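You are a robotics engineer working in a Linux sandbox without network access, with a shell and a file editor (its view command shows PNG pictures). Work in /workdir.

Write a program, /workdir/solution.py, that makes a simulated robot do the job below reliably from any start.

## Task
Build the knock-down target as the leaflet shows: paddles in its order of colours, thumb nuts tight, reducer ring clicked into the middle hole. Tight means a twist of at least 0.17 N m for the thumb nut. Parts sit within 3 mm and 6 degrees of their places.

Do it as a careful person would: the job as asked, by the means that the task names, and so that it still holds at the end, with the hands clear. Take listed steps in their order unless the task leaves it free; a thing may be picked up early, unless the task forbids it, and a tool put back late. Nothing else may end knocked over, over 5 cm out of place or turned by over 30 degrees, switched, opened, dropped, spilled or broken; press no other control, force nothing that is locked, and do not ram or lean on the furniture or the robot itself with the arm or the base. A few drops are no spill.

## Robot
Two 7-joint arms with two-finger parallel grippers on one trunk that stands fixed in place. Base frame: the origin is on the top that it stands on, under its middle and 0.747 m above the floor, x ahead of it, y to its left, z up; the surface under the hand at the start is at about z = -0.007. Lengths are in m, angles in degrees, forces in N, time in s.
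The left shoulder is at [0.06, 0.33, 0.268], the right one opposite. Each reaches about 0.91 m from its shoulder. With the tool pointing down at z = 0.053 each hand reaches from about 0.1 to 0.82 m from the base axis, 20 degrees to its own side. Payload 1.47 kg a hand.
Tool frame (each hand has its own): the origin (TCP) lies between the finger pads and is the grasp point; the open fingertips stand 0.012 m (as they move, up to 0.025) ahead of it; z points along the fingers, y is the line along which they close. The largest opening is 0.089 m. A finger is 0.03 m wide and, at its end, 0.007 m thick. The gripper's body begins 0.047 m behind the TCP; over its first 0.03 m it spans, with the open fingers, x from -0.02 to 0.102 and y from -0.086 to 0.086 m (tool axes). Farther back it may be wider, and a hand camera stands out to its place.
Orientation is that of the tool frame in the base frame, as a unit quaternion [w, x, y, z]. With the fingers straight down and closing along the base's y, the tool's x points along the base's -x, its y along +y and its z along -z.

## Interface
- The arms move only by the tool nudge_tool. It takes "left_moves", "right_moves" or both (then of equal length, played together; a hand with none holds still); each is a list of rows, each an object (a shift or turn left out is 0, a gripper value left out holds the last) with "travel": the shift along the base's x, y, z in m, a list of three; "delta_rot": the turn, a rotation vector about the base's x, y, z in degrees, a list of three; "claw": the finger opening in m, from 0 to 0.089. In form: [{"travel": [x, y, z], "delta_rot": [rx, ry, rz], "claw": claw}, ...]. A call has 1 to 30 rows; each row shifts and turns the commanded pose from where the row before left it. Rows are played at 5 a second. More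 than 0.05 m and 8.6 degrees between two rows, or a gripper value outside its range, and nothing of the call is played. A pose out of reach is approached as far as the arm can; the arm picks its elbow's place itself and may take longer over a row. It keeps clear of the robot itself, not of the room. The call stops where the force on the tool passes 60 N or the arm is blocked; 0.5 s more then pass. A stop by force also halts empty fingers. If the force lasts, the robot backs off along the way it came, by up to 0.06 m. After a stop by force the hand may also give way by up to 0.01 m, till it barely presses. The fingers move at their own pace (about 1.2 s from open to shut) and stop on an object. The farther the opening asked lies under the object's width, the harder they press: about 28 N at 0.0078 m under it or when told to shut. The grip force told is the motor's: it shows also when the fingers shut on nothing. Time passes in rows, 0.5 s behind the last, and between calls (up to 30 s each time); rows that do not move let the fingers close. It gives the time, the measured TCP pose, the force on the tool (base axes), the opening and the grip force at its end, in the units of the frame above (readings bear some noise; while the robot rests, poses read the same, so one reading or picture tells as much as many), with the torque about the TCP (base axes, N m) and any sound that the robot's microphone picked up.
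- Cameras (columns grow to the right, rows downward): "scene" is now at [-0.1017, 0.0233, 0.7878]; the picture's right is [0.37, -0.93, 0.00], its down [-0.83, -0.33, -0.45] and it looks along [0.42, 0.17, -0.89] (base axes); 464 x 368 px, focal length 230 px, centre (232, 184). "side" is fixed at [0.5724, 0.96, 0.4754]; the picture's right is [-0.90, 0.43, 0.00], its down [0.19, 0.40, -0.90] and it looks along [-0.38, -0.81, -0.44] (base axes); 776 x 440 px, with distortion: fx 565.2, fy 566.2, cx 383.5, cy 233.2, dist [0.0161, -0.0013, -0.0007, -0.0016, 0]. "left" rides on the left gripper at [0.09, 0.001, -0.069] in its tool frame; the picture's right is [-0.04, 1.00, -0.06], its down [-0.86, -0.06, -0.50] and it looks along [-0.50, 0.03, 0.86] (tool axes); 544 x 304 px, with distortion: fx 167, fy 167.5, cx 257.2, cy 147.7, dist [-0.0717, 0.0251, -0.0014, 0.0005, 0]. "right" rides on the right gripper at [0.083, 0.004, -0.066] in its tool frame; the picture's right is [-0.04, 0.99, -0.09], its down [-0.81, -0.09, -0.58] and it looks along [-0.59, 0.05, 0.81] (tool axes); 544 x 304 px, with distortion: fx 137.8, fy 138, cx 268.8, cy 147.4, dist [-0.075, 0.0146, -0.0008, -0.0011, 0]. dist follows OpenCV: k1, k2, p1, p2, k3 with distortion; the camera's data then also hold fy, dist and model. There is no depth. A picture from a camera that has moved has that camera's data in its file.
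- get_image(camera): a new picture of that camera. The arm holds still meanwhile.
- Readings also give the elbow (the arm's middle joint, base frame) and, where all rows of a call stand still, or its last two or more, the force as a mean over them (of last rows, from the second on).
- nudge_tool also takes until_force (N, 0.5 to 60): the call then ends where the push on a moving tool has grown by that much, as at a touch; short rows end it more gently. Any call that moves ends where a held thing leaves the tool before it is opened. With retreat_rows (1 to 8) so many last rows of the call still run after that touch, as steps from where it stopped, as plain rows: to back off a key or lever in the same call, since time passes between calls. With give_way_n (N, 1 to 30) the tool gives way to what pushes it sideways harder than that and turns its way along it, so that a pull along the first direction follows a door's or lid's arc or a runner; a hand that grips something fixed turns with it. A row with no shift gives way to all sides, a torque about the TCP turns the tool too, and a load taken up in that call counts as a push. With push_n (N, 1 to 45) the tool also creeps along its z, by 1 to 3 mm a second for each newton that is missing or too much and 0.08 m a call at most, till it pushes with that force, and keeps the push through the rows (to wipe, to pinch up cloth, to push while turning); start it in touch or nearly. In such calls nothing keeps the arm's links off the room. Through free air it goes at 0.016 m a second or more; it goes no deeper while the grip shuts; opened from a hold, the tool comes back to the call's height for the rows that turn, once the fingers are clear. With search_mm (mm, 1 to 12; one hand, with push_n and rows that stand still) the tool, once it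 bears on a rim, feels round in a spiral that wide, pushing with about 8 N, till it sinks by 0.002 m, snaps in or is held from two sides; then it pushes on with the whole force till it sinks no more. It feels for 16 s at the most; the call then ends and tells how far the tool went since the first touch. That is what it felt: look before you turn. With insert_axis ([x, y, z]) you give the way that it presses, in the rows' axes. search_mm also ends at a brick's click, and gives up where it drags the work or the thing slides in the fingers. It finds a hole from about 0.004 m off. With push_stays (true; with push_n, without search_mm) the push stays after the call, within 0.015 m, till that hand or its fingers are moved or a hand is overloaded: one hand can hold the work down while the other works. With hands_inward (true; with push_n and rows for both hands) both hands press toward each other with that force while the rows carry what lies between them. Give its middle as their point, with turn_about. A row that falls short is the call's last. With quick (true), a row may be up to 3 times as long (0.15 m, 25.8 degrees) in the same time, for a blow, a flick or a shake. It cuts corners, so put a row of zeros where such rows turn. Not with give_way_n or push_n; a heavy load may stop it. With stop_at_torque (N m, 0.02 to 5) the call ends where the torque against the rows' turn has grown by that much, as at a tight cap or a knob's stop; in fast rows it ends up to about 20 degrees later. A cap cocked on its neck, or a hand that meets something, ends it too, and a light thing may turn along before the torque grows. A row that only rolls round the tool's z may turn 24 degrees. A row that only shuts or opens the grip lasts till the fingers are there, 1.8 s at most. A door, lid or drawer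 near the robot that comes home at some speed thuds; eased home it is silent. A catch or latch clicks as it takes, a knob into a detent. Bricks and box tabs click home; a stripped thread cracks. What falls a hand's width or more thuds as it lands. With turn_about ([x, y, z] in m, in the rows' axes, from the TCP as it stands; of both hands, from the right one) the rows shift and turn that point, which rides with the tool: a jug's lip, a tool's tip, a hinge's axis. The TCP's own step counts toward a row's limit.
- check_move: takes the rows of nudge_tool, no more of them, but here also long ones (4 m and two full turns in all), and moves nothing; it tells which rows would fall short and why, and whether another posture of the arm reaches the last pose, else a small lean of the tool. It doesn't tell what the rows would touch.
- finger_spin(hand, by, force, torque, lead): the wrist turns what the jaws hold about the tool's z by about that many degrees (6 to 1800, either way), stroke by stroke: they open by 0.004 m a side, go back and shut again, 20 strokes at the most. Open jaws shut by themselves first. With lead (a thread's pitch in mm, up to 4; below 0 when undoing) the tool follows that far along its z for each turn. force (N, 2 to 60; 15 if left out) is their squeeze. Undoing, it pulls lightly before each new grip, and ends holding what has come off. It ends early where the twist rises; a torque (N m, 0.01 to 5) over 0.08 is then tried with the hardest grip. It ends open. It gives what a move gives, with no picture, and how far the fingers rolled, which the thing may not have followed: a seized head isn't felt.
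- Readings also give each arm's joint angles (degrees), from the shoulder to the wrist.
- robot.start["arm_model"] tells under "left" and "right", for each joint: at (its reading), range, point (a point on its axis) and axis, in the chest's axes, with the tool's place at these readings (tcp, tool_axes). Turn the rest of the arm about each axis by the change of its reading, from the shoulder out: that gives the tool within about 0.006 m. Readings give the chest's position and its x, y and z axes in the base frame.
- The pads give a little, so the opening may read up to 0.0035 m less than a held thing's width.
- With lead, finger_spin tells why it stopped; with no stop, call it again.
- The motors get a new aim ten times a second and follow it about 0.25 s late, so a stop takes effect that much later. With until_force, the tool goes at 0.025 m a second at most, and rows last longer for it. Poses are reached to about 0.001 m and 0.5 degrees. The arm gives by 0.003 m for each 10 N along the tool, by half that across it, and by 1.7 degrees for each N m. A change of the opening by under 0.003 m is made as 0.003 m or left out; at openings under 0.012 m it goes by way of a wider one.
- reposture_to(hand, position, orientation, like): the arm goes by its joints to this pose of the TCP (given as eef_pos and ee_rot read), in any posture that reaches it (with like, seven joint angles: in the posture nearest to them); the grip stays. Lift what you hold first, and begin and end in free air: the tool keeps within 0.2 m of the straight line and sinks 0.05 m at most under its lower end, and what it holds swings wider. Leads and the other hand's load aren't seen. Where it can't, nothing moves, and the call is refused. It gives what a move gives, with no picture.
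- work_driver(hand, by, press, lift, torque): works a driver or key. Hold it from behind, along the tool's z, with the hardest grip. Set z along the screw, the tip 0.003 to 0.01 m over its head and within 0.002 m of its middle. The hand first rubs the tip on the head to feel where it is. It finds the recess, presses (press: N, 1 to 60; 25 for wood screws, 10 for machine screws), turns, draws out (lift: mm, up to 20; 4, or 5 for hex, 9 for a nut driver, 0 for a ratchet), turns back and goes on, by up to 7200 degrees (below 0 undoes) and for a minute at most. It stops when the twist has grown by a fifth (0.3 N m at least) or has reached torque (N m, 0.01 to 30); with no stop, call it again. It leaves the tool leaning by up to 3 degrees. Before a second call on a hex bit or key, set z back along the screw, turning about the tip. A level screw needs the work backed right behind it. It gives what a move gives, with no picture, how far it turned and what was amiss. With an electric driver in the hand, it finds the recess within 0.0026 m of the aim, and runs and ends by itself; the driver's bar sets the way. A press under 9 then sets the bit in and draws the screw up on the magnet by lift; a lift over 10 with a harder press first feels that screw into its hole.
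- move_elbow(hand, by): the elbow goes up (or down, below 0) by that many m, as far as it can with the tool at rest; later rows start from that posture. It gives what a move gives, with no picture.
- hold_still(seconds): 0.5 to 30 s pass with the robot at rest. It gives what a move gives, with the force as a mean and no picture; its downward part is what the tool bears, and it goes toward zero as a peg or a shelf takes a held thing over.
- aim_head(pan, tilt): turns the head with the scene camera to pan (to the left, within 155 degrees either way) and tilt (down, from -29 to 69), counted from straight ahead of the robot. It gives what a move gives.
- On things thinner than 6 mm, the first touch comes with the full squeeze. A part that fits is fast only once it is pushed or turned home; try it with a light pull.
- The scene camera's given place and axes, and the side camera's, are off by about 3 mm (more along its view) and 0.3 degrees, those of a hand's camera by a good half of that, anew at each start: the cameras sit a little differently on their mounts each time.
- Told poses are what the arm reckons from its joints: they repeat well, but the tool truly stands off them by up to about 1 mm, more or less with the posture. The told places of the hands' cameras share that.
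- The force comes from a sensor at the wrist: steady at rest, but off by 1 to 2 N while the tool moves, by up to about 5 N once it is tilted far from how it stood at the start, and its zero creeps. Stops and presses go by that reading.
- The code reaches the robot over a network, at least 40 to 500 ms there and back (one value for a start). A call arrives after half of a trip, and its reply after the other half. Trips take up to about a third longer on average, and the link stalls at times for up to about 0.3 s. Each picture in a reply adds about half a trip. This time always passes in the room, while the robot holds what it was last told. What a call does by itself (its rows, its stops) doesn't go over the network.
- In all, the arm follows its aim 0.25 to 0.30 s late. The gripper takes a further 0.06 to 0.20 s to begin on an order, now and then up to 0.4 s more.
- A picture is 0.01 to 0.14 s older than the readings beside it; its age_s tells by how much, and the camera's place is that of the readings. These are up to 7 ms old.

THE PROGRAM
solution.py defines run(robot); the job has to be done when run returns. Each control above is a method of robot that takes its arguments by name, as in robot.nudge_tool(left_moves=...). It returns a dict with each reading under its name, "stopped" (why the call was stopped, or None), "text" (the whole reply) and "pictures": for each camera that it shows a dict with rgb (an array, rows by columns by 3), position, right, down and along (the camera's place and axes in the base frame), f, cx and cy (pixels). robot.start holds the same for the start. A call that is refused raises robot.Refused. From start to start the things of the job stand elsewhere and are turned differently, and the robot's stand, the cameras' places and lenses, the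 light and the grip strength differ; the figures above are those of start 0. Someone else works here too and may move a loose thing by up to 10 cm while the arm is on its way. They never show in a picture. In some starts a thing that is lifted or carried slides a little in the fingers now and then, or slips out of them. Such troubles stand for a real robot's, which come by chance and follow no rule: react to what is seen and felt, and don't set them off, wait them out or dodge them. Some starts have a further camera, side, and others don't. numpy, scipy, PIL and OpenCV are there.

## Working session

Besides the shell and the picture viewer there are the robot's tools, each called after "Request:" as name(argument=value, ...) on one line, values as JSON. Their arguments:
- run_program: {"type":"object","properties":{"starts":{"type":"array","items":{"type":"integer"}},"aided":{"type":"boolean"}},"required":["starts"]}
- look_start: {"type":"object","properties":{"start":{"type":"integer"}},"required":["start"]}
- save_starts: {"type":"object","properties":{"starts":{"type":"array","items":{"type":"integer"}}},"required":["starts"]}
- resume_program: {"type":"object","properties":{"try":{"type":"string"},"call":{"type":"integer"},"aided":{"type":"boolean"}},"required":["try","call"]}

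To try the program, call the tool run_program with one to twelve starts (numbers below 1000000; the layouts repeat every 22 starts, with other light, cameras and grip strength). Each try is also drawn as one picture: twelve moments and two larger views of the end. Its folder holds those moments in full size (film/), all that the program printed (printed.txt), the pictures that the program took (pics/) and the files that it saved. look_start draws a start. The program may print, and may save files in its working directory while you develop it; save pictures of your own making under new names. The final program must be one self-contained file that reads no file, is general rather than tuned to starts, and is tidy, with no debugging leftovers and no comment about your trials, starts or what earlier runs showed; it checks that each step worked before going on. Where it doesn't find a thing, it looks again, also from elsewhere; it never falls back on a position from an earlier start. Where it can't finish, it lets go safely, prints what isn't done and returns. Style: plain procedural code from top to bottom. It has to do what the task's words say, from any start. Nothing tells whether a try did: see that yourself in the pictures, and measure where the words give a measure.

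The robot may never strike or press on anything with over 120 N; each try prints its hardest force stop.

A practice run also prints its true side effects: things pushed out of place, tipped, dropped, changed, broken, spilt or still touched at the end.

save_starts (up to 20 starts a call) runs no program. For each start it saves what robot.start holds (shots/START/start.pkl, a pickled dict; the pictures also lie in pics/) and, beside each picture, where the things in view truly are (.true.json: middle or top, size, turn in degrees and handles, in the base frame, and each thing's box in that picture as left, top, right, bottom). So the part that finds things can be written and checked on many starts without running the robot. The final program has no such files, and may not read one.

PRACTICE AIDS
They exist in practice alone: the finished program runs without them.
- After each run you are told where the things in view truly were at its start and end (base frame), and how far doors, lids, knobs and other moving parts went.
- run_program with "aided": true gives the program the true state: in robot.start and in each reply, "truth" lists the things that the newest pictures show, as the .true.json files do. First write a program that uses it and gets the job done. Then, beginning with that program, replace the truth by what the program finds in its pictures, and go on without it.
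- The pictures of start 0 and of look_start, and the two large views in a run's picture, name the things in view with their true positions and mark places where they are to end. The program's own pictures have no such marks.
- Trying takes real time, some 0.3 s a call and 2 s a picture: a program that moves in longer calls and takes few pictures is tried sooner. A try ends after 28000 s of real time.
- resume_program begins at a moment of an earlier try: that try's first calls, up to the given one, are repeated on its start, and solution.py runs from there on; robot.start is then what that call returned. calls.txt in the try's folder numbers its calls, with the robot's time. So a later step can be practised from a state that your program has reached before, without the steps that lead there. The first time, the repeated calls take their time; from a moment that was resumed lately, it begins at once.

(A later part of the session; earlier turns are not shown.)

```bash
cd /workdir && cat src/c_vision.py
```

```text
# ---------------------------------------------------------------- colours

def ramp(values, zero, one):
    return np.clip((values - zero) / (one - zero), 0, 1).astype(np.float32)


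def colour_maps(rgb):
    """How strongly each pixel shows each of the kit's colours, and whether it is bare wooden top."""
    red, green, blue = cv2.split(cv2.GaussianBlur(rgb, (0, 0), 0.6) + 4)
    cool, brightest = blue / red, np.maximum(np.maximum(red, green), blue)
    woody = (cool > 0.25) & (cool < 0.76) & (green > 0.65 * red) & (green < red) & (red > 50)
    wood_cool, wood_red = (np.median(cool[woody]), np.median(red[woody])) if woody.any() else (0.5, 140)
    light, level = brightest / wood_red, red + blue + wood_red
    maps = {"blue": ramp(blue / (red + 6), 1.2, 1.6) * ramp(blue / green, 1.05, 1.25) * ramp(green / red, 0.9, 1.1),
            "green": ramp(green / (np.maximum(red, blue) + 4), 1.15, 1.45),
            "purple": ramp(np.minimum(red, blue) / (green + 3), 1.1, 1.3) * ramp(cool, 0.7, 1.0)}
    plain = 1 - np.maximum.reduce(list(maps.values()))
    maps["warm"] = ramp((red - blue) / level, 0, 0.55) * 2
    maps["pale"] = ramp(blue / level, 0.12, 0.42) * 2.5 * plain
    maps["dark"] = ramp(light, 0.8, 0.25) * plain
    maps["bare"] = ramp((1 - cool) / (1 - wood_cool), 0.45, 0.65) * ramp(light, 0.25, 0.4) * plain
    return maps


def hue_name(colours):
    red, green, blue = np.median(colours, 0)
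    hue = (green - blue) / max(red - blue, 1)
    return "red" if hue < 0.27 else "orange" if hue < 0.64 else "yellow"


def paint(mask, view, solids, value, grow=0):
    """Fills the silhouettes of solids in a mask of the view's size."""
    for is_round, axes, middle, half in solids:
        rim = around(1, 0.4) if is_round else np.array([[1, 1, 0], [1, -1, 0], [-1, 1, 0], [-1, -1, 0]])
        points = np.concatenate([(rim + [0, 0, z]) * half for z in np.linspace(-1, 1, 5)]) @ axes.T + middle
        pixels = project(view, points)
        pixels = pixels[pixels[:, 0] != -999]
        if len(pixels) > 2:
            hull = cv2.convexHull(np.round(pixels).astype(np.int32))
            cv2.fillConvexPoly(mask, hull, value)
            cv2.polylines(mask, [hull], True, value, 1 + 2 * grow)
    return mask


def prepared(view, blockers):
    clear = np.zeros(view["rgb"].shape[:2], np.float32)
    clear[3:-3, 3:-3] = 1
    return dict(view, maps=colour_maps(view["rgb"]), blockers=blockers, clear=paint(clear, view, blockers, 0, 3))


def behind(view, things, scale):
    """The view, knowing that these things may hide what is sought; the high ones hide all that lies on the top."""
    solids = solids_of(things, scale)
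    high = [solid for solid in solids if solid[2][2] > 0.04]
    return dict(view, blockers=view["blockers"] + solids, clear=paint(view["clear"].copy(), view, high, 0, 1))


# ---------------------------------------------------------------- fitting a part's edges

def edge_rows(kind, pose, scale, view):
    """The edges of a part that the view should show."""
    eye = view["eye"]
    step = 2.5 * np.linalg.norm(pose[:3, 3] - eye) / view["lens"][0, 0]
    pieces = [outline(placed(KIT[kind]["body"], pose, scale), eye, step)]
    for x, y, radius, z in KIT[kind].get("marks", []):
        rim = around(radius / 1000, step)
        points = apply(pose, (rim * radius + [x, y, z]) * scale / 1000)
        pieces.append(np.stack([points, np.cross([0, 0, 1], rim) @ pose[:3, :3].T, -rim @ pose[:3, :3].T], 1))
    rows = np.concatenate(pieces)
    hidden = first_hit(view["blockers"], eye, rows[:, 0], 0.0015) < 1
    return rows[in_picture(view, project(view, rows[:, 0]), 4) & ~hidden]


def nearest_edges(view, rows, reach):
    """For each expected edge point: the edge found across it, the way across, and how distinct it is."""
    points = rows[:, 0]
    pixels = project(view, points)
    along = project(view, points + rows[:, 1] * 1e-4) - pixels
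    along /= np.linalg.norm(along, axis=1, keepdims=True) + 1e-12
    across = along[:, ::-1] * [1, -1]
    across *= np.sign(((project(view, points + rows[:, 2] * 1e-4) - pixels) * across).sum(1))[:, None]
    offsets = np.arange(-2 * reach - 5, 2 * reach + 6) / 2
    lines = pixels[:, None] + offsets[:, None] * across[:, None]
    profiles = sum(sample(view["rgb"], lines + side * along[:, None]) for side in (-1, 0, 1)) / 3
    tints = profiles / (profiles.sum(-1, keepdims=True) + 40)
    foreign = np.linalg.norm(tints - np.median(tints[:, 2 * reach], 0), axis=-1)
    distinct = np.clip((foreign[:, 8:] - foreign[:, :-8]) / (foreign[:, 8:] + foreign[:, :-8] + 0.03), 0, 1)
    linear = 255 * (profiles / 255) ** 1.6
    slope, offsets = np.linalg.norm(linear[:, 6:-2] - linear[:, 2:-6], axis=-1), offsets[4:-4]
    peak = (slope[:, 1:-1] >= slope[:, :-2]) & (slope[:, 1:-1] > slope[:, 2:])
    merit = peak * (np.sqrt(slope) * distinct)[:, 1:-1] * np.exp(-0.5 * (offsets[1:-1] / reach) ** 2)
    each, best = np.arange(len(rows)), merit.argmax(1) + 1
    before, at, after = (slope[each, best + side] for side in (-1, 0, 1))
    found = offsets[best] + 0.25 * np.clip((before - after) / np.minimum(before - 2 * at + after, -1e-6), -1, 1)
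    return pixels + found[:, None] * across, across, distinct[each, best] * (merit.max(1) > 0)


def fit(views, kind, pose, scale, spread, slack=0.005, about=None):
    """Lays a part's edges on the pictures.

    spread says how far each of these may give, 0 for not at all: three shifts and three turns (in the frame
    about), then the scale and the six figures of the camera's mount. slack is how far off the guess may be.
    """
    spread = np.r_[spread, np.zeros(13 - len(spread))]
    free = np.diag(spread)[spread > 0]
    about = frame(pose[:3, 3]) if about is None else about

    def state(amounts):
        change = amounts @ free
        return about @ frame(change[:3], turn(change[3:6])) @ inverse(about) @ pose, scale + change[6], change[7:]

    def misses(amounts, matches):
        now, size, mount = state(amounts)
        return np.concatenate([((project(corrected(view, mount), apply(now, own * size)) - found) * across).sum(1)
                               for view, own, found, across, _ in matches])

    amounts, support = np.zeros(len(free)), 0.0
    for share in (1, 0.7, 0.45, 0.25, 0.1, 0):
        now, size, mount = state(amounts)
        matches, reaches = [], []
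        for view in views:
            seen = corrected(view, mount)
            rows = edge_rows(kind, now, size, seen)
            pixel = np.linalg.norm(now[:3, 3] - view["eye"]) / view["lens"][0, 0]
            reach = int(np.clip(1.5 + share * slack / pixel, 2, 30))
            if len(rows) > 7:
                matches.append((view, apply(inverse(now), rows[:, 0]) / size) + nearest_edges(seen, rows, reach))
                reaches += [(reach, max(0.8, 0.0008 / pixel))] * len(rows)
        if not matches:
            support = 0.0
            break
        reach, allowed = np.transpose(reaches)
        distinct = np.concatenate([match[4] for match in matches])
        miss = misses(amounts, matches)
        slopes = np.stack([(misses(amounts + 1e-3 * way, matches) - miss) * 1e3 for way in np.eye(len(free))], 1)
        step = np.zeros(len(free))
        for _ in range(6):
            weight = distinct / (1 + ((miss + slopes @ step) / (0.25 * reach)) ** 2)
            step = -np.linalg.solve(slopes.T * weight @ slopes + np.eye(len(free)), slopes.T @ (weight * miss) + amounts)
        amounts = amounts + step
        support = np.mean((abs(miss + slopes @ step) < allowed) & (distinct > 0.15))
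    now, size, mount = state(amounts)
    return {"kind": kind, "pose": now, "scale": size, "mount": mount, "support": support}


# ---------------------------------------------------------------- finding parts

CELL = 0.002


def ground(low, high, z=0.0):
    """A grid of points on a level plane."""
    x, y = np.meshgrid(np.arange(low[0], high[0], CELL), np.arange(low[1], high[1], CELL), indexing="ij")
    return np.stack([x, y, np.full_like(x, z)], -1)


TOP = ground((0, -0.36), (0.7, 0.66))


def on_map(values, points):
    """What a map of the top holds under each point."""
    cells = (points[..., :2] - TOP[0, 0, :2]) / CELL
    return ndimage.map_coordinates(values, np.moveaxis(cells, -1, 0), order=0, mode="nearest")


def ground_around(pose, reach):
    return ground(pose[:2, 3] - reach, pose[:2, 3] + reach, pose[2, 3])


def footprints(views, kind, scale, grid):
    """Where the views agree that something of the part's colour and height stands, and where they see at all."""
    total, weights = np.zeros(grid.shape[:2]), np.zeros(grid.shape[:2])
    for view in views:
        levels = [project(view, grid + [0, 0, level * scale / 1000]) for level in KIT[kind]["levels"]]
        sight = grid - view["eye"]
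        weight = np.minimum(*[sample(view["clear"], pixels) for pixels in levels]) * sight[..., 2] ** 2
        weight = weight / (sight ** 2).sum(-1) ** 2
        total += weight * np.minimum(*[sample(view["maps"][KIT[kind]["colour"]], pixels) for pixels in levels])
        weights += weight
    return (total / (weights + 1e-6)).astype(np.float32), (weights > 0.5).astype(np.float32)


@functools.lru_cache(None)
def stencils(kind, scale, yaw):
    """Weights that average over a part's footprint, and over a band just around it."""
    solids = [(is_round, axes, middle * [1, 1, 0], half)
              for is_round, axes, middle, half in placed(KIT[kind]["body"], flat(0, 0, 0, yaw), scale)]
    extent = CELL * int(max(np.linalg.norm(middle) + np.linalg.norm(half) for _, _, middle, half in solids) / CELL + 5)
    grid = ground((-extent, -extent), (extent + CELL / 2, extent + CELL / 2))
    holes = [post(x, y, radius, -50, 50) for x, y, radius, _ in KIT[kind].get("marks", [])]
    distance = np.maximum(distance_to(solids, grid), -distance_to(placed(holes, flat(0, 0, 0, yaw), scale), grid))
    inside = (distance < 0) & (np.linalg.norm(grid, axis=-1) >= KIT[kind].get("bore", 0) / 1000)
    border = (distance > 0.002) & (distance < 0.008)
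    return [(mask / mask.sum()).astype(np.float32) for mask in (inside, border)]


def stand_out(cover, seen, masks):
    """From 0 to 1: how evenly a footprint at each place is stronger than the band around it."""
    means, scatter, shown = [], 0.06, 1
    for mask in masks:
        share, first, second = (cv2.filter2D(seen * cover ** power, -1, mask, borderType=cv2.BORDER_CONSTANT)
                                for power in (0, 1, 2))
        share = np.maximum(share, 0.01)
        means.append(first / share)
        scatter = scatter + 2 * np.maximum(second / share - means[-1] ** 2, 0)
        shown = shown * ramp(share, 0.3, 0.75)
    contrast = means[0] - means[1]
    return shown * contrast / np.sqrt(contrast ** 2 + scatter)


def likely_poses(views, kind, scale, grid):
    """The poses at which the part's footprint stands out, best first."""
    cover, seen = footprints(views, kind, scale, grid)
    yaws = range(0, max(KIT[kind]["period"], 1), 10 if kind == "paddle" else 4)
    scores = np.array([stand_out(cover, seen, stencils(kind, round(scale, 2), yaw)) for yaw in yaws])
    best, best_yaw = scores.max(0), np.array(yaws)[scores.argmax(0)]
    peaks = map(tuple, np.argwhere((best == ndimage.maximum_filter(best, 9)) & (best > 0.3)))
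    return [(best[peak], flat(*grid[peak], best_yaw[peak])) for peak in sorted(peaks, key=lambda peak: -best[peak])]


def bare_around(views, pose, radius):
    """The share of a circle around the pose where bare top shows."""
    circle = pose[:3, 3] + radius * around(1, 0.3)
    return max(sample(view["maps"]["bare"] * view["clear"], project(view, circle)).mean() for view in views)


def find_parts(views, kind, scale, grid, others):
    """The parts of one kind that stand on the grid's plane, clear of the others; the surest first."""
    found, views = [], [behind(view, others, scale) for view in views]
    for score, pose in likely_poses(views, kind, scale, grid)[:16]:
        if score < 0.5 or distance_to(solids_of(others + found, scale), pose[:3, 3] + [0, 0, 0.007]) < 0.005:
            continue
        ranges = np.array([np.linalg.norm(view["eye"] - pose[:3, 3]) for view in views])
        near = [view for view, away in zip(views, ranges) if away < 1.5 * ranges.min()]
        thing = fit(near, kind, pose, scale, (0.01, 0.01, 0, 0, 0, 5 if KIT[kind]["period"] else 0))
        thing["merit"] = score * thing["support"] ** 0.5
        if thing["merit"] > 0.48 and (kind != "spacer" or bare_around(near, pose, 0.02) > 0.35):
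            if kind == "paddle":
                spots = apply(thing["pose"], [[x * scale / 1000, 0, 0.01] for x in range(-30, 40, 5)])
                thing["hue"] = hue_name(np.concatenate([colours_at(view, spots) for view in near]))
            found.append(thing)
    return sorted(found, key=lambda thing: -thing["merit"])


def find_back(views, scales, grid, spread):
    """The back on the grid's plane, turned so that its pins are on its -x side, or None."""
    fits = [fit(views, "back", pose, scale, spread, 0.015)
            for scale in scales for score, pose in likely_poses(views, "back", scale, grid)[:1] if score > 0.5]
    if not fits:
        return None
    back = max(fits, key=lambda thing: thing["support"])
    pins = np.array([[-40, -60, 37], [-40, 60, 37]]) * back["scale"] / 1000

    def blue_at_pins(pose):
        return sum(sample(ndimage.minimum_filter(view["maps"]["blue"], 3),
                          project(corrected(view, back["mount"]), apply(pose, pins))).sum() for view in views)

    return dict(back, pose=min(back["pose"], back["pose"] @ flat(0, 0, 0, 180), key=blue_at_pins))


def colours_at(view, points):
    pixels = project(view, points)
    return sample(view["rgb"], pixels)[sample(view["clear"], pixels) > 0.5]


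def clutter_distances(views, grid, things, scale):
    """How far each cell lies from anything that is neither bare top nor kit, below zero inside it."""
    bare = sum(sample((view["maps"]["bare"] - 0.4) * view["clear"], project(view, grid))
               / ((grid - view["eye"]) ** 2).sum(-1) ** 2 for view in views) > 0
    kit = distance_to(solids_of(things, scale), grid) < 0.012
    clutter = ndimage.binary_opening(~bare & ~kit, iterations=3)
    clutter |= ndimage.binary_closing(clutter, iterations=10)
    return CELL * (ndimage.distance_transform_edt(~clutter) - ndimage.distance_transform_edt(clutter))


# ---------------------------------------------------------------- finding a part that has fallen

def colour_bins(view):
    """The cell of a colour histogram that each pixel falls in."""
    red, green, blue = cv2.split(np.log(cv2.GaussianBlur(view["rgb"], (0, 0), 0.6) + 12))
    cells = np.round([12 * (red - green) + 14, 8 * (blue - green) + 22, 4 * green]).astype(int)
    return np.ravel_multi_index(cells, (40, 40, 40), mode="clip")


def histogram(views, masks, blur=1):
    cells = np.concatenate([colour_bins(view)[mask * view["clear"] > 0] for view, mask in zip(views, masks)])
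    counts = np.bincount(cells, minlength=40 ** 3).reshape(40, 40, 40) / max(len(cells), 1)
    return ndimage.gaussian_filter(counts, blur).ravel() + 1e-7


def colours_of(views, things, scale):
    """The histogram of the colours that these things show, in more or less light."""
    solids = [solid for thing in things for solid in placed(KIT[thing["kind"]]["body"], thing["pose"], scale)]
    masks = [cv2.erode(paint(0 * view["clear"], view, solids, 1), None, iterations=2) for view in views]
    return histogram(views, masks, (1, 1, 2.5))


def evidence(views, step, scale, known, points):
    """From -1 to 1 for each point: whether the views show the part's colours there where no known thing has them."""
    odds = np.log(step["colours"] / (histogram(views, [1] * len(views)) + 0.002 * step["colours"]))
    match = 2 * ramp(odds / (odds @ step["colours"]), -0.2, 0.6) - 1
    total, shown = 0, 0.5
    for view in views:
        explained = 0 * view["clear"]
        for thing in known:
            kind = KIT[thing["kind"]]
            holes = [post(x, y, radius, z, z) for x, y, radius, z in kind.get("marks", [])]
            paint(explained, view, solids_of([thing], scale), float(kind["colour"] == KIT[step["kind"]]["colour"]), 1)
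            paint(explained, view, placed(holes + kind.get("trim", []), thing["pose"], scale), 1, 1)
        pixels = project(view, points)
        total += sample(np.minimum(match[colour_bins(view)], 1 - explained) * view["clear"], pixels)
        shown += sample(view["clear"], pixels)
    return np.where(on_map(step["open_top"], points), total / shown, -1)


def stray_spots(views, step, scale, known, grid):
    """The places where a small patch of the part's colours shows, the clearest first."""
    patches = np.maximum(evidence(views, step, scale, known, grid + (0, 0, 0.008)), 0)
    spotty = cv2.GaussianBlur(patches, (0, 0), 3) - 2 * cv2.GaussianBlur(patches, (0, 0), 14)
    peaks = map(tuple, np.argwhere((spotty == ndimage.maximum_filter(spotty, 41)) & (spotty > 0.05)))
    return [frame(grid[peak]) for peak in sorted(peaks, key=lambda peak: -spotty[peak])]


def points_in(kind, scale):
    """Points scattered through a part, in its own frame."""
    random, solids = np.random.default_rng(0), solids_of([{"kind": kind, "pose": frame()}], scale)
    cloud = np.concatenate([random.uniform(-half, half, (900, 3)) @ axes.T + middle for _, axes, middle, half in solids])
    return random.permutation(cloud[distance_to(solids, cloud) < 0])[:120]


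def mean_weight(space, weights, points):
    return ndimage.map_coordinates(weights, ((points - space[0, 0, 0]) / CELL).T, order=1, cval=-1).mean(0)


def filling_poses(kind, scale, space, weights):
    """A few poses in which the part fills the most weight in a grid of points, by random search."""
    random, cloud = np.random.default_rng(0), points_in(kind, scale)
    middle = cloud.mean(0)
    chance = np.maximum(ndimage.uniform_filter(weights, 3).ravel().astype(float), 1e-4) ** 3
    places = space.reshape(-1, 3)[random.choice(chance.size, 1500, p=chance / chance.sum())]
    tilts = random.normal(0, 0.25 if KIT[kind]["period"] else 1, (1500, 2))
    turns = Rotation.from_euler("xyz", np.c_[tilts, random.uniform(0, 2 * np.pi, 1500)]).as_matrix()
    scores, size = np.full(1500, -2.0), np.linalg.norm(cloud - middle, axis=1).mean()
    for stride in np.geomspace(0.5 * size, 0.0005, 40):
        new_places = places + random.normal(0, stride, places.shape) * (1, 1, 0.5)
        new_turns = Rotation.from_rotvec(random.normal(0, 0.6 * stride / size, places.shape)).as_matrix() @ turns
        new_scores = mean_weight(space, weights, (cloud - middle) @ new_turns.transpose(0, 2, 1) + new_places[:, None])
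        better = new_scores > scores
        places[better], turns[better], scores[better] = new_places[better], new_turns[better], new_scores[better]
    best = []
    for k in np.argsort(-scores):
        if len(best) < 6 and scores[k] > 0 and sum(np.linalg.norm(places[best] - places[k], axis=1) < 0.015) < 2:
            best.append(k)
    return [frame(places[k], turns[k]) @ frame(-middle) for k in best]


def find_strays(views, step, scale, known, spot):
    """The ways in which the part may be lying near the spot, on the top or on other things, each with its merit."""
    kind = step["kind"]
    space = ground_around(flat(*spot[:2, 3], 0), 0.15)[:, :, None] + np.arange(-3, 45)[:, None] * [0, 0, CELL]
    weights = evidence(views, step, scale, known, space)
    likely = weights > -0.7
    weights[likely] -= distance_to(solids_of(known, scale), space[likely]) < -0.002
    weights[space[..., 2] < -0.001] = -1
    views = [behind(view, known, scale) for view in views]
    found, cloud = [], points_in(kind, scale)
    shifts = [(0, 0, 0), (0.007, 0, 0), (-0.007, 0, 0), (0, 0.007, 0), (0, -0.007, 0)]
    for pose, shift in itertools.product(filling_poses(kind, scale, space, weights), shifts):
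        for guess, tilt, chance in ((levelled(kind, pose, scale), 0, 1), (pose, 6, 0.85)):
            seen = fit(views, kind, shifted(guess, shift), scale, (0.004, 0.004, 0.004, tilt, tilt, 6))
            filled = ramp(mean_weight(space, weights, apply(seen["pose"], cloud)), -0.5, 0.2)
            found.append(dict(as_it_lies(kind, seen["pose"], scale), hue=step.get("hue"),
                              merit=chance * seen["support"] * filled))
    return found


def levelled(kind, pose, scale):
    """The part tipped about its middle until it stands or lies level."""
    middle, axis = np.array([0, 0, top_of(kind, scale) / 2]), np.cross(pose[:3, 2], (0, 0, 1))
    tip = turn(axis / (np.linalg.norm(axis) + 1e-9) * wrap(4 * tilt_of(pose)) / 4)
    return frame(apply(pose, middle), tip @ pose[:3, :3]) @ frame(-middle)


def end_for_end(kind, pose, scale):
    return pose @ frame((0, 0, top_of(kind, scale)), turn((180, 0, 0)))


def as_it_lies(kind, pose, scale):
    """The part, with its z upward and, if it is round, its y level; astray unless it stands flat on the top."""
    if pose[2, 2] < 0:
        pose = end_for_end(kind, pose, scale)
    if tilt_of(pose) < 7 and pose[2, 3] < 0.003:
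        return {"kind": kind, "pose": flat(*pose[:2, 3], 0, yaw_of(pose))}
    if not KIT[kind]["period"]:
        heading = np.degrees(np.arctan2(pose[1, 2], pose[0, 2]))
        pose = flat(*pose[:3, 3], heading) @ frame(rotation=turn((0, tilt_of(pose), 0)))
    return {"kind": kind, "pose": pose, "astray": True}


# ---------------------------------------------------------------- reading the leaflet

def on_row(rows, spots):
    """Pixels of spots given in pitches along (real) and below (imaginary) each row (middle, pitch, taper)."""
    middle, pitch, taper = rows.T[..., None]
    spots = middle + pitch * np.array(spots) / (1 + taper * np.real(spots))
    return np.stack([spots.real, spots.imag], -1)


def read_order(view):
    """The five colours in the leaflet's picture of the finished target, from the back's +y end on, or None."""
    warm = cv2.GaussianBlur(view["maps"]["warm"], (0, 0), 0.8)
    spotty = cv2.GaussianBlur(warm, (0, 0), view["lens"][0, 0] / 55) - cv2.GaussianBlur(warm, (0, 0), 12)
    is_peak = (spotty == ndimage.maximum_filter(spotty, 5)) & (spotty > 0.12)
    peaks = np.argwhere(is_peak)[np.argsort(-spotty[is_peak])[:80]] @ [1j, 1]
    rows = np.array([((a + b) / 2 + taper * (b - a), (b - a) * (0.25 - taper ** 2), taper)
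                     for a, b in itertools.combinations(peaks, 2) if 25 < abs(b - a) < 200
                     for taper in np.arange(-0.06, 0.07, 0.015)])
    if not len(rows):
        return None
    rim = 1j ** np.arange(4)
    discs = [k + 0.15 * way for k in (-2, -1, 1, 2) for way in rim]
    gaps = [k + side for k in (-2, -1, 1, 2) for side in (-0.6j, 0.6j)] + list(0.3 * rim)
    merit = sample(warm, on_row(rows, discs)).min(1) - sample(warm, on_row(rows, gaps)).max(1)
    if merit.max() < 0.15:
        return None
    row = rows[[merit.argmax()]]
    order = [hue_name(sample(view["rgb"], on_row(row, k + 0.08 * rim)[0])) for k in range(-2, 3)]
    above, below = (sample(view["rgb"], on_row(row, [side - 0.5, side, side + 0.5])).mean() for side in (-0.9j, 0.9j))
    # With the dark handle below the row, the picture's left is the back's +y end.
    return order if below < above else order[::-1]
```

```bash
cd /workdir && cat src/d_arms.py
```

```text
# ---------------------------------------------------------------- moving the arms
# Heights count from the work top, whose level each hand feels for itself.

SIDES = {"left": 1, "right": -1}
REST_POSES = {"left": [tool_at((0.32, 0.64, 0.45), 50), tool_at((-0.223, 0.613, 0.5), 135)],
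              "right": [tool_at((0.42, -0.4, 0.4), 60)]}
WIDE_OPEN = 0.089


class Trouble(Exception):
    """A step did not work; the message says what was seen or felt."""


def command(job, name, **arguments):
    try:
        reply = getattr(job.robot, name)(**arguments)
    except job.robot.Refused as refusal:
        raise Trouble(f"the robot refused {name}: {refusal}") from None
    job.readings.update(reply)
    job.sounds += " ".join(re.findall("heard:.*", reply.get("text", "")))
    return reply


def tool(job, hand):
    rotation = Rotation.from_quat(np.roll(job.readings[hand + "_ee_rot"], -1)).as_matrix()
    return raised(frame(job.readings[hand + "_eef_pos"], rotation), -job.level[hand])


def gap(job, hand):
    return job.readings[hand + "_finger_gap"]


def fingertip(opening):
    """How far the fingertips stand ahead of the TCP."""
    return np.sqrt(0.055 ** 2 - (opening / 2 - 0.009) ** 2) - 0.0295


def finger_solids(opening):
    tip, inner = 1000 * fingertip(opening), 500 * opening
    return [solid for side in (-1, 1) for solid in (box(-15, 15, side * inner, side * (inner + 7), tip - 50, tip),
                                                    box(-15, 15, side * inner, side * (inner + 14), tip - 60, tip - 18),
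                                                    box(-14, 14, 0, side * (inner + 40), -70, tip - 55))]


PALM = [box(-40, 38, -55, 55, -150, -47)]
HAND = PALM + [box(38, 102, -30, 30, -110, -47), box(-70, 70, -70, 70, -330, -190)]


def from_shoulder(hand, pose):
    """Distance and heading of a pose, seen from above the arm's shoulder."""
    x, y = pose[:2, 3] - [0.06, 0.33 * SIDES[hand]]
    return np.hypot(x, y), np.degrees(np.arctan2(y, x))


def wrist_roll(hand, pose):
    return wrap(yaw_of(pose) - from_shoulder(hand, pose)[1])


def between(hand, start, goal, step, angle=8.0, via=()):
    """Poses on the way to the goal, turning the way round that the wrist can go."""
    spin = np.diff([from_shoulder(hand, pose)[1] + wrist_roll(hand, pose) for pose in (start, goal)])[0]
    rest = turn_vector(turn((0, 0, -spin)) @ goal[:3, :3] @ start[:3, :3].T)
    points = points_along([start[:3, 3], *via, goal[:3, 3]], step, 1 + int((abs(spin) + np.linalg.norm(rest)) / angle))
    return [frame(point, turn((0, 0, share * spin)) @ turn(share * rest) @ start[:3, :3])
            for point, share in zip(points, np.linspace(0, 1, len(points) + 1)[1:])]


def rows_through(start, poses):
    """The rows that lead through the poses, rounded without adding up errors."""
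    rows = []
    for pose in poses:
        travel = np.round((pose - start)[:3, 3], 4)
        delta_rot = np.round(turn_vector(pose[:3, :3] @ start[:3, :3].T), 1)
        start = frame(start[:3, 3] + travel, turn(delta_rot) @ start[:3, :3])
        rows.append({"travel": travel.tolist(), "delta_rot": delta_rot.tolist()})
    return rows


def play(job, hand, rows, end, **options):
    """Plays rows that lead to the pose end, and keeps track of the pose that the arm is aiming at."""
    reply = command(job, "nudge_tool", **{hand + "_moves": rows}, **options)
    now = tool(job, hand)
    if reply["stopped"] or "out of reach" in reply["text"] or "push_n" in options:
        job.aim[hand] = now
    else:
        lag = turn_vector(now[:3, :3] @ end[:3, :3].T)
        job.aim[hand] = frame((0.6 * end + 0.4 * now)[:3, 3], turn(0.4 * lag) @ end[:3, :3])
    if job.held and (gap(job, hand) < job.held["width"] - 0.004 or "left the tool" in reply["text"]):
        kind, job.held = job.held["kind"], None
        job.lost = now
        raise Trouble(f"the {kind} slipped out of the fingers")
    return reply


def follow(job, hand, poses, **options):
    """Moves through the poses as far as the arm reaches; tells what stopped it, if anything did."""
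    for first in range(0, len(poses), 30):
        leg = poses[first:first + 30]
        reply = play(job, hand, rows_through(job.aim[hand], leg), leg[-1], **options)
        if reply["stopped"] or "out of reach" in reply["text"]:
            return reply["stopped"]
    return None


def move(job, hand, goal, step=0.035, via=(), slack=0.02):
    """Moves to the goal, or at least to within slack of it."""
    stopped = follow(job, hand, between(hand, job.aim[hand], goal, step, via=via))
    if stopped or np.linalg.norm((tool(job, hand) - goal)[:3, 3]) > slack:
        raise Trouble(f"the {hand} arm stopped: {stopped or 'it reaches no farther'}")


def feel(job, hand, goal, force, step):
    """Moves toward the goal until the tool meets something; tells whether it did."""
    return bool(follow(job, hand, between(hand, job.aim[hand], goal, step), until_force=force))


def settle(job, hand, goal):
    """Moves to the goal and works off what the joints' friction leaves."""
    for _ in range(3):
        move(job, hand, goal)
        miss = inverse(goal) @ tool(job, hand)
        if np.linalg.norm(miss[:2, 3]) < 0.0006 and abs(yaw_of(miss)) < 0.25:
            break
    if np.linalg.norm(miss[:3, 3]) > 0.003 or abs(yaw_of(miss)) > 3:
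        raise Trouble(f"the {hand} hand does not reach its place")


def roll_tool(job, hand, angle, lead=0.0, **options):
    """Rolls the upright tool about its own axis, rising by lead for each turn to the left."""
    parts = np.linspace(0, angle, 2 + int(abs(angle) / 22))[1:]
    return follow(job, hand, [job.aim[hand] @ flat(0, 0, -lead * part / 360, -part) for part in parts], **options)


def set_grip(job, hand, opening):
    play(job, hand, [{"claw": float(np.clip(opening, 0, WIDE_OPEN))}], job.aim[hand])


def push(job, hand, force, **options):
    play(job, hand, [{"travel": [0, 0, 0]}] * 8, job.aim[hand], push_n=force, insert_axis=[0, 0, -1], **options)


def touch(job, hand, point, yaw, opening):
    """Lowers the fingertips on what should have its top at the point; tells how much higher they find it."""
    goal = tool_at(point + (0, 0, fingertip(opening)), yaw)
    move(job, hand, raised(goal, 0.06))
    set_grip(job, hand, opening)
    if not feel(job, hand, raised(goal, 0.012), 6, 0.005):
        feel(job, hand, raised(goal, -0.012), 5, 0.0012)
    return (tool(job, hand) - goal)[2, 3]


def rise(job, hand, height):
    if job.aim[hand][2, 3] < height:
        move(job, hand, raised(job.aim[hand], height - job.aim[hand][2, 3]), slack=np.inf)


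def in_reach(job, hand, goals):
    poses = [job.aim[hand]]
    for goal in goals:
        poses += between(hand, poses[-1], goal, 1.0, 100)
    reply = command(job, "check_move", **{hand + "_moves": rows_through(poses[0], poses[1:])})
    return "every row is in reach" in reply["text"]


def reposture(job, hand, goal):
    """Goes to the goal by the joints, with the elbow upright above the arm."""
    side = SIDES[hand]
    like = [-side * from_shoulder(hand, goal)[1], 0, 0, 110, 0, 70, side * wrist_roll(hand, goal)]
    reply = command(job, "reposture_to", hand=hand, position=raised(goal, job.level[hand])[:3, 3].tolist(),
                    orientation=np.roll(Rotation.from_matrix(goal[:3, :3]).as_quat(), 1).tolist(),
                    like=np.array(like).tolist())
    job.aim[hand] = tool(job, hand)
    if reply["stopped"]:
        raise Trouble(f"the {hand} arm stopped: {reply['stopped']}")


def park(job, hand):
    rise(job, hand, 0.3)
    for pose in REST_POSES[hand]:
        reposture(job, hand, pose)
    job.hand = None


def ready(job, hand):
    """Brings the hand above the back in a fresh posture, with the other arm out of the way."""
    above = tool_at((*job.back[:2, 3], 0.19), from_shoulder(hand, job.back)[1])
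    if job.hand != hand:
        if job.hand:
            park(job, job.hand)
        reposture(job, hand, REST_POSES[hand][0])
        job.hand = hand
        reposture(job, hand, raised(above, 0.13))
    elif job.readings[hand + "_elbow"][2] < 0.36:
        rise(job, hand, 0.25)
        reposture(job, hand, raised(above, 0.13))
    rise(job, hand, 0.17)
    move(job, hand, above, slack=np.inf)
    reposture(job, hand, above)
```

```bash
cd /workdir && cat src/e_look.py
```

```text
# ---------------------------------------------------------------- looking

LEVEL_FIT = (0.01, 0.01, 0, 0, 0, 5)
MOUNT_FIT = (0.002, 0.002, 0.003, 0.3, 0.3, 0.3)
SCALES = (0.9, 0.97, 1.04)


def look(job, hand):
    """A picture from the hand's camera, taken at rest."""
    command(job, "hold_still", seconds=0.5)
    view = corrected(view_of(command(job, "get_image", camera=hand)["pictures"][hand]), job.mount[hand])
    view["eye"][2] -= job.level[hand]
    return prepared(view, placed(finger_solids(gap(job, hand)) + PALM, tool(job, hand)))


def look_from(job, hand, pose):
    move(job, hand, pose, slack=np.inf)
    return look(job, hand)


def assembly(job, added=()):
    """The back and the parts that have been put on it."""
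    steps = [{"kind": "back", "seat": frame()}, *job.done, *added]
    return [dict(step, pose=job.back @ step["seat"]) for step in steps]


def spot_back(job):
    """Finds the back roughly with the head's camera."""
    for pan, tilt in ((15, 63), (45, 55), (-20, 55), (15, 45)):
        command(job, "aim_head", pan=pan, tilt=tilt)
        view = prepared(view_of(command(job, "get_image", camera="scene")["pictures"]["scene"]), [])
        back = find_back([view], SCALES, TOP, (0.02, 0.02, 0, 0, 0, 5, 0.05))
        if back:
            job.back = back["pose"]
            return
    raise Trouble("the target's back is nowhere to be seen")


def measure_back(job, hand):
    """Pictures the bare back from several sides and feels its height; gives the pictures and what they show."""
    job.level[hand], job.mount[hand] = 0.0, np.zeros(6)
    if job.hand:
        park(job, job.hand)
    spot_back(job)
    ready(job, hand)
    set_grip(job, hand, WIDE_OPEN)
    heading = from_shoulder(hand, job.back)[1]
    views = [look_from(job, hand, tool_at(job.back[:3, 3] + (0, aside, height), heading + roll))
             for aside, height, roll in ((0, 0.2, 0), (0, 0.14, -90), (0, 0.14, 90), (0.08, 0.14, 0), (-0.1, 0.14, 0), (0, 0.1, 0))]
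    back = find_back(views, SCALES, ground_around(job.back, 0.25), (0.02, 0.02, 0.01, 0, 0, 5, 0.05) + MOUNT_FIT)
    if not back or back["support"] < 0.72:
        raise Trouble("the pictures of the back do not agree")
    yaw = min((yaw_of(back["pose"]) + side for side in (0, 180)), key=lambda yaw: abs(wrap(yaw - heading)))
    higher = touch(job, hand, apply(back["pose"], (-0.008, 0, 0.008 * back["scale"])), yaw, 0.016)
    if abs(higher) > 0.011:
        raise Trouble("the back is not felt where it is seen")
    job.level[hand] = back["pose"][2, 3] + higher
    job.aim[hand] = tool(job, hand)
    rise(job, hand, 0.17)
    return views, back


def calibrate(job):
    """Measures the kit's scale, the top's level and how the hands' cameras sit on their mounts."""
    measured = {hand: persist(job, measure_back, hand) for hand in SIDES}
    job.scale = np.average([back["scale"] for _, back in measured.values()],
                           weights=[views[0]["lens"][0, 0] ** 2 for views, _ in measured.values()])
    for hand, (views, back) in measured.items():
        back = fit(views, "back", back["pose"], job.scale, (0.02, 0.02, 0.01, 0, 0, 5, 0) + MOUNT_FIT, 0.008)
        height = back["pose"][2, 3]
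        job.mount[hand] = back["mount"] + np.r_[views[0]["axes"][2] * (job.level[hand] - height), 0, 0, 0]
        job.back = raised(back["pose"], -height)


def middle_of(job, thing):
    return thing["pose"] @ frame((0, 0, top_of(thing["kind"], job.scale) / 2))


def doubts(job, thing):
    """How often a part has been sought in vain just where this one is seen."""
    return sum(apart(middle_of(job, thing), pose) < 0.006 for pose in job.misses)


def missed(job, thing, message):
    """The trouble of a part that is not as it was seen; its place is noted as doubtful."""
    job.misses.append(middle_of(job, thing))
    return Trouble(message)


def survey(job):
    """Looks over the whole top for the parts that are still needed, each attempt from elsewhere; gives the views."""
    ready(job, "right")
    set_grip(job, "right", WIDE_OPEN)
    rise(job, "right", 0.22)
    x = (0.31, 0.31, 0.37, 0.23)[job.attempt % 4]
    views = [look_from(job, "right", tool_at((x, y, 0.28), 90, 25) @ frame((-0.09, 0, 0.067)))
             for y in np.linspace(0.38, -0.16, 5)]
    job.loose = []
    for kind in KIT:
        needed = sum(step["kind"] == kind for step in job.steps)
        if needed:
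            found = find_parts(views, kind, job.scale, TOP, assembly(job) + job.loose)
            job.loose += sorted(found, key=lambda thing: doubts(job, thing))[:needed]
    job.clutter = clutter_distances(views, TOP, assembly(job) + job.loose, job.scale)
    return views


def read_leaflet(job, views):
    """The paddles' colours in the leaflet's order, once two pictures agree on it."""
    in_kit = sorted(thing["hue"] for thing in job.loose if thing["kind"] == "paddle")
    orders = [read_order(view) for view in views]
    for ahead, aside, height in ((0.08, -0.07, 0.2), (0.08, 0, 0.2), (0.08, -0.14, 0.2), (0.12, -0.07, 0.16)):
        orders.append(read_order(look_from(job, "right", tool_at(job.back[:3, 3] + (ahead, aside, height), 180, -25))))
        fitting = [order for order in orders if order and sorted(order) == in_kit]
        if fitting and fitting.count(max(fitting, key=fitting.count)) > 1:
            return max(fitting, key=fitting.count)
    raise Trouble("the order of colours cannot be read from the leaflet")


def measure_again(job, view, start, spread, added=()):
    """The back's pose near start, by its own edges or by the face plate's once that hides it: (support, pose)."""
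    things = [dict(thing, pose=start @ thing["seat"]) for thing in assembly(job, added)]
    guide = max(things, key=lambda thing: thing["kind"] == "plate")
    view = behind(view, [thing for thing in things[1:] if thing is not guide], job.scale)
    seen = fit([view], guide["kind"], guide["pose"], job.scale, spread)
    return seen["support"], flat(*seen["pose"][:2, 3], 0, yaw_of(seen["pose"]))


def track_back(job, view, added=()):
    """Brings the back's pose up to date, searching around if it has been moved; tells whether it was found."""
    fits = [measure_again(job, view, job.back, LEVEL_FIT, added)]
    if fits[0][0] < 0.8:
        guide = max(assembly(job, added), key=lambda thing: thing["kind"] == "plate")
        for _, pose in likely_poses([view], guide["kind"], job.scale, ground_around(guide["pose"], 0.28))[:3]:
            fits.append(measure_again(job, view, turned_like(pose, job.back, 180), LEVEL_FIT, added))
    support, pose = max(fits, key=lambda result: result[0])
    if support > 0.6:
        job.back = pose
    return support > 0.6


def turned_like(pose, other, period):
    """Of the level poses that look the same, the one that is turned most like the other."""
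    turned = wrap((yaw_of(pose) - yaw_of(other)) * 360 / period) * period / 360 if period else 0
    return flat(*pose[:2, 3], 0, yaw_of(other) + turned)


def find_again(job, view, thing):
    """The exact pose of a part that the view shows from close by."""
    kind, before = thing["kind"], thing["pose"]
    for other in find_parts([view], kind, job.scale, ground_around(before, 0.16), assembly(job)):
        pose = turned_like(other["pose"], before, KIT[kind]["period"])
        if other.get("hue") == thing.get("hue") and apart(pose, before) < 0.008 and abs(yaw_of(pose @ inverse(before))) < 8:
            return pose
    raise missed(job, thing, f"the {kind} is no longer where it was seen")


def alike(things, step):
    return [thing for thing in things if (thing["kind"], thing.get("hue")) == (step["kind"], step.get("hue"))]


def look_around(job, spot):
    """Close views of a spot from several sides."""
    distance, heading = from_shoulder("right", spot)
    above = apply(flat(*spot[:2, 3], 0.15, heading), (np.clip(distance, 0.24, 0.66) - distance, 0, 0))
    poses = [tool_at(above, heading + roll + 10 * (job.attempt % 3 - 1)) for roll in (-130, -65, 0, 65, 130)]
    poses = [pose if awkwardness(job, "right", pose, WIDE_OPEN, []) < 1 else raised(pose, 0.08) for pose in poses]
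    ready(job, "right")
    return [look_from(job, "right", pose) for pose in poses if in_reach(job, "right", [pose])]


def search_closely(job, step, known, spots):
    """The step's part as close views of the spots show it, or None."""
    def merit(thing):
        return thing["merit"] * 0.8 ** min(doubts(job, thing), 3)

    found = []
    for spot in spots:
        for _ in range(2):
            views = look_around(job, spot)
            near = find_strays(views, step, job.scale, known, spot) if len(views) > 1 else []
            if not near:
                break
            found.append(max(near, key=merit))
            if merit(found[-1]) > 0.6:
                return found[-1]
            if apart(found[-1]["pose"], spot) < 0.06:
                break
            spot = found[-1]["pose"]
    return max((thing for thing in found if merit(thing) > 0.25), key=merit, default=None)


def look_again(job, step):
    """Finds the back and the parts anew, and searches closely for the step's part if one is missing."""
    ready(job, "right")
    track_back(job, look(job, "right"))
    views = survey(job)
    sure = [thing for thing in job.loose if not (doubts(job, thing) and alike([thing], step))]
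    if len(alike(sure, step)) >= len(alike(job.steps, step)):
        return
    spots = stray_spots(views, step, job.scale, assembly(job) + sure, TOP)[:3]
    if job.lost is not None:
        spots.sort(key=lambda spot: apart(spot, job.lost) > 0.15)
        spots.insert(int(bool(spots) and apart(spots[0], job.lost) <= 0.15), job.lost)
    thing = search_closely(job, step, assembly(job) + sure, spots)
    if thing:
        job.loose = sure + [thing]
```

```bash
cd /workdir && cat src/f_plan.py
```

```text
# ---------------------------------------------------------------- planning grips and ways

SPARE = 0.01
CARRY_HEIGHT = 0.085
UPRIGHT, LEANING, STEEP = (0,), (0, 15, 30, 45, -20), (62, 70)


def points_on(boxes, step):
    clouds = []
    for _, axes, middle, half in boxes:
        cloud = np.stack(np.meshgrid(*[np.linspace(-1, 1, int(2 * size / step) + 2) for size in half]), -1)
        clouds.append(cloud[abs(cloud).max(-1) == 1] * half @ axes.T + middle)
    return np.concatenate(clouds)


def width_of(job, kind):
    return KIT[kind]["grip"][2] * job.scale / 1000


def grip_at(point, width, yaw, lean, aside):
    """A grip on a point of a part, with the tool's pose in the part's frame."""
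    depth = 0 if lean in STEEP else 0.005
    pose = tool_at(point, yaw) @ frame((aside, 0, 0), turn((0, lean, 0))) @ frame((0, 0, depth - fingertip(width)))
    return {"pose": pose, "width": width, "yaw": yaw, "style": (lean, aside), "cost": abs(lean) / 12 + (aside != 0)}


def grips_on(job, kind, leans, sides=(0,)):
    """The ways to grip a part from above."""
    x, tips, width, aside = np.array(KIT[kind]["grip"]) * job.scale / 1000
    heights = {lean: max(tips, 0.002 + 0.015 * abs(np.sin(np.radians(lean)))) + 0.005 for lean in leans}
    return [grip_at((x, 0, heights[lean]), width, yaw, lean, side * aside)
            for yaw, lean, side in itertools.product(KIT[kind]["yaws"], leans, sides)]


def on_its_side(job, kind):
    """The pose of a round part that lies along x with its middle over the origin."""
    return frame((-top_of(kind, job.scale) / 2, 0, width_of(job, kind) / 2), turn((0, 90, 0)))


def side_grips(job, kind):
    """The ways to grip a round part that lies on its side: across it, or by its ends."""
    across, length, grips = width_of(job, kind), top_of(kind, job.scale), []
    for yaw, lean, aside, high in itertools.product((0, 90, 180, 270), (0, 15, -15), (0, 0.009, -0.009), (0, 1)):
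        width, lift = (length, 0.007) if yaw % 180 else (across, 0.003)
        grip = grip_at((0, 0, across / 2 + high * lift), width, yaw, lean, aside)
        grips.append(dict(grip, pose=inverse(on_its_side(job, kind)) @ grip["pose"], style=len(grips),
                          cost=grip["cost"] + high))
    return grips


def others_than(job, thing):
    return assembly(job) + [other for other in job.loose if other is not thing]


def awkwardness(job, hand, pose, opening, things):
    """How much is against having the open hand at this pose; infinite where it would touch something."""
    fingers, body = apply(pose, points_on(finger_solids(opening), 0.008)), apply(pose, points_on(HAND, 0.014))
    roll = abs(wrist_roll(hand, pose))
    if fingers[:, 2].min() < -0.0005 or body[:, 2].min() < 0.012 or roll > 160:
        return np.inf
    solids = solids_of([thing for thing in things if apart(thing["pose"], pose) < 0.3], job.scale)
    room = min(distance_to(solids, fingers[fingers[:, 2] < 0.085]).min(initial=1),
               distance_to(solids, body[body[:, 2] < 0.095]).min(initial=1) - 0.006, body[:, 2].min() - 0.011)
    from_clutter = on_map(job.clutter, body)
    if room < 0.001 or np.min(from_clutter + 0.5 * body[:, 2]) < 0.005:
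        return np.inf
    overhang = np.max(0.03 - from_clutter - 0.3 * body[:, 2])
    return max(0.008 - room, 0) / 0.003 + max(overhang, 0) / 0.02 + (roll / 160) ** 4


def way_through(*ends):
    """The tool's poses down to each end and up again, with some room to correct."""
    shifts = [(0, 0, 0.09), (0.004, 0.004, 0), (-0.004, 0.004, 0), (0, -0.005, 0), (0, 0, 0.09)]
    return [shifted(end, shift) for end in ends for shift in shifts]


def best_grip(job, hand, thing, place, grips):
    """The best way for the hand to bring the part to the place, as (grip, turn of the part there), or None.

    Each further attempt leaves more to chance, so that a grip that has failed is not chosen over and over.
    """
    others, period = others_than(job, thing), KIT[thing["kind"]]["period"] or 15
    whims = 0.5 * job.attempt * np.random.default_rng(job.attempt).random(len(grips))
    poses, costs = {}, {}
    for k, grip in enumerate(grips):
        for end, part in (("grasp", thing["pose"]), ("release", place)):
            pose = poses[end, k] = part @ grip["pose"]
            costs[end, k] = awkwardness(job, hand, pose, grip["width"] + SPARE, others) + grip["cost"] + whims[k]
        costs["release", k] -= 5 * pose[:2, 0] @ (job.back - place)[:2, 3]

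    def cost(pair):
        return sum(costs[end] for end in pair) + np.ptp([wrist_roll(hand, poses[end]) for end in pair]) / 240

    @functools.lru_cache(None)
    def reached(*ends):
        return in_reach(job, hand, way_through(*[poses[end] for end in ends]))

    pairs = [(("grasp", i), ("release", k)) for (i, first), (k, second) in itertools.product(enumerate(grips), repeat=2)
             if first["style"] == second["style"] and (second["yaw"] - first["yaw"]) % period == 0]
    for grasp, release in sorted((pair for pair in pairs if cost(pair) < np.inf), key=cost):
        if reached(grasp) and reached(release) and reached(grasp, release):
            return grips[grasp[1]], flat(0, 0, 0, grips[release[1]]["yaw"] - grips[grasp[1]]["yaw"])
    return None


def strain(hand, *poses):
    """How far the poses lie outside the arm's comfortable range; infinite if out of its reach."""
    distances = [from_shoulder(hand, pose)[0] for pose in poses]
    if max(distances) > 0.82:
        return np.inf
    return 80 * max(0.25 - min(distances), 0) + 20 * max(max(distances) - 0.63, 0)


def plan(job, things, places, grips):
    """Readies a hand that can bring one of the parts to one of the places; gives (hand, part, grip, pose) or None."""
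    def effort(hand, thing, place):
        return (strain(hand, thing["pose"], place) + (hand != job.hand) + 2 * apart(thing["pose"], places[0])
                + 5 * doubts(job, thing))

    trips = list(itertools.product(things, places))
    for hand in sorted(SIDES, key=lambda hand: min((effort(hand, *trip) for trip in trips), default=0)):
        choice = sorted((trip for trip in trips if effort(hand, *trip) < np.inf), key=lambda trip: effort(hand, *trip))
        if choice:
            ready(job, hand)
        for thing, place in choice:
            best = best_grip(job, hand, thing, place, grips)
            if best:
                return hand, thing, best[0], place @ best[1]
    return None


def free_places(job, thing, turns, enough=0.06):
    """A few level poses on bare top where the part has room and the hands reach it well, the best first."""
    room = np.minimum(job.clutter, distance_to(solids_of(others_than(job, thing), job.scale), TOP))
    room = np.minimum(room, TOP[..., 0] - 0.09)
    cloud = points_on(solids_of([dict(thing, pose=frame())], job.scale), 0.02)
    yaw = yaw_of(thing["pose"] @ flat(0, 0, 0, 90)) - 90
    rated = []
    for spot, turned in itertools.product(TOP[::10, ::10].reshape(-1, 3), turns):
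        pose = flat(*spot, yaw + turned)
        clear, strains = on_map(room, apply(pose, cloud)).min(), [strain(hand, pose) for hand in SIDES]
        if clear > 0.008 and min(strains) < 1:
            rated.append((min(sum(strains), 2) + 3 * apart(pose, thing["pose"]) - 60 * min(clear, enough), pose))
    places = []
    for _, pose in sorted(rated, key=lambda entry: entry[0]):
        if len(places) < 3 and all(apart(pose, other) > 0.06 for other in places):
            places.append(pose)
    return places


def way_round(job, hand, goal):
    """Corners of a way to the goal that takes a small held part around the assembly rather than across it."""
    extent = abs(points_on(solids_of([dict(job.held, pose=frame())], job.scale), 1)[:, :2]).max()
    half = np.array([0.065, 0.12]) * job.scale + extent + 0.015
    start, (x, y), (goal_x, goal_y, z) = job.aim[hand], half + 0.005, apply(inverse(job.back), goal[:3, 3])
    corners = apply(job.back, [(x, y, z), (x, -y, z), (-x, -y, z), (-x, y, z)])
    gates = apply(job.back, [(x, goal_y, z), (-x, goal_y, z), (goal_x, y, z), (goal_x, -y, z)])

    def cost(via):
        points = points_along([start[:3, 3], *via, goal[:3, 3]], 0.005)
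        across = (abs(apply(inverse(job.back), points)[:, :2]) < half).all(1)
        return len(via) + np.sum(1 + 4 * across + 40 * (on_map(job.clutter, points) < 0.035))

    ways = [(*first, gate) for count in range(3) for first in itertools.permutations(corners, count) for gate in gates]
    for via in sorted([()] + ways, key=cost)[:6] if extent < 0.06 else ():
        if in_reach(job, hand, between(hand, start, goal, 0.06, 45, via)):
            return via
    return ()
```

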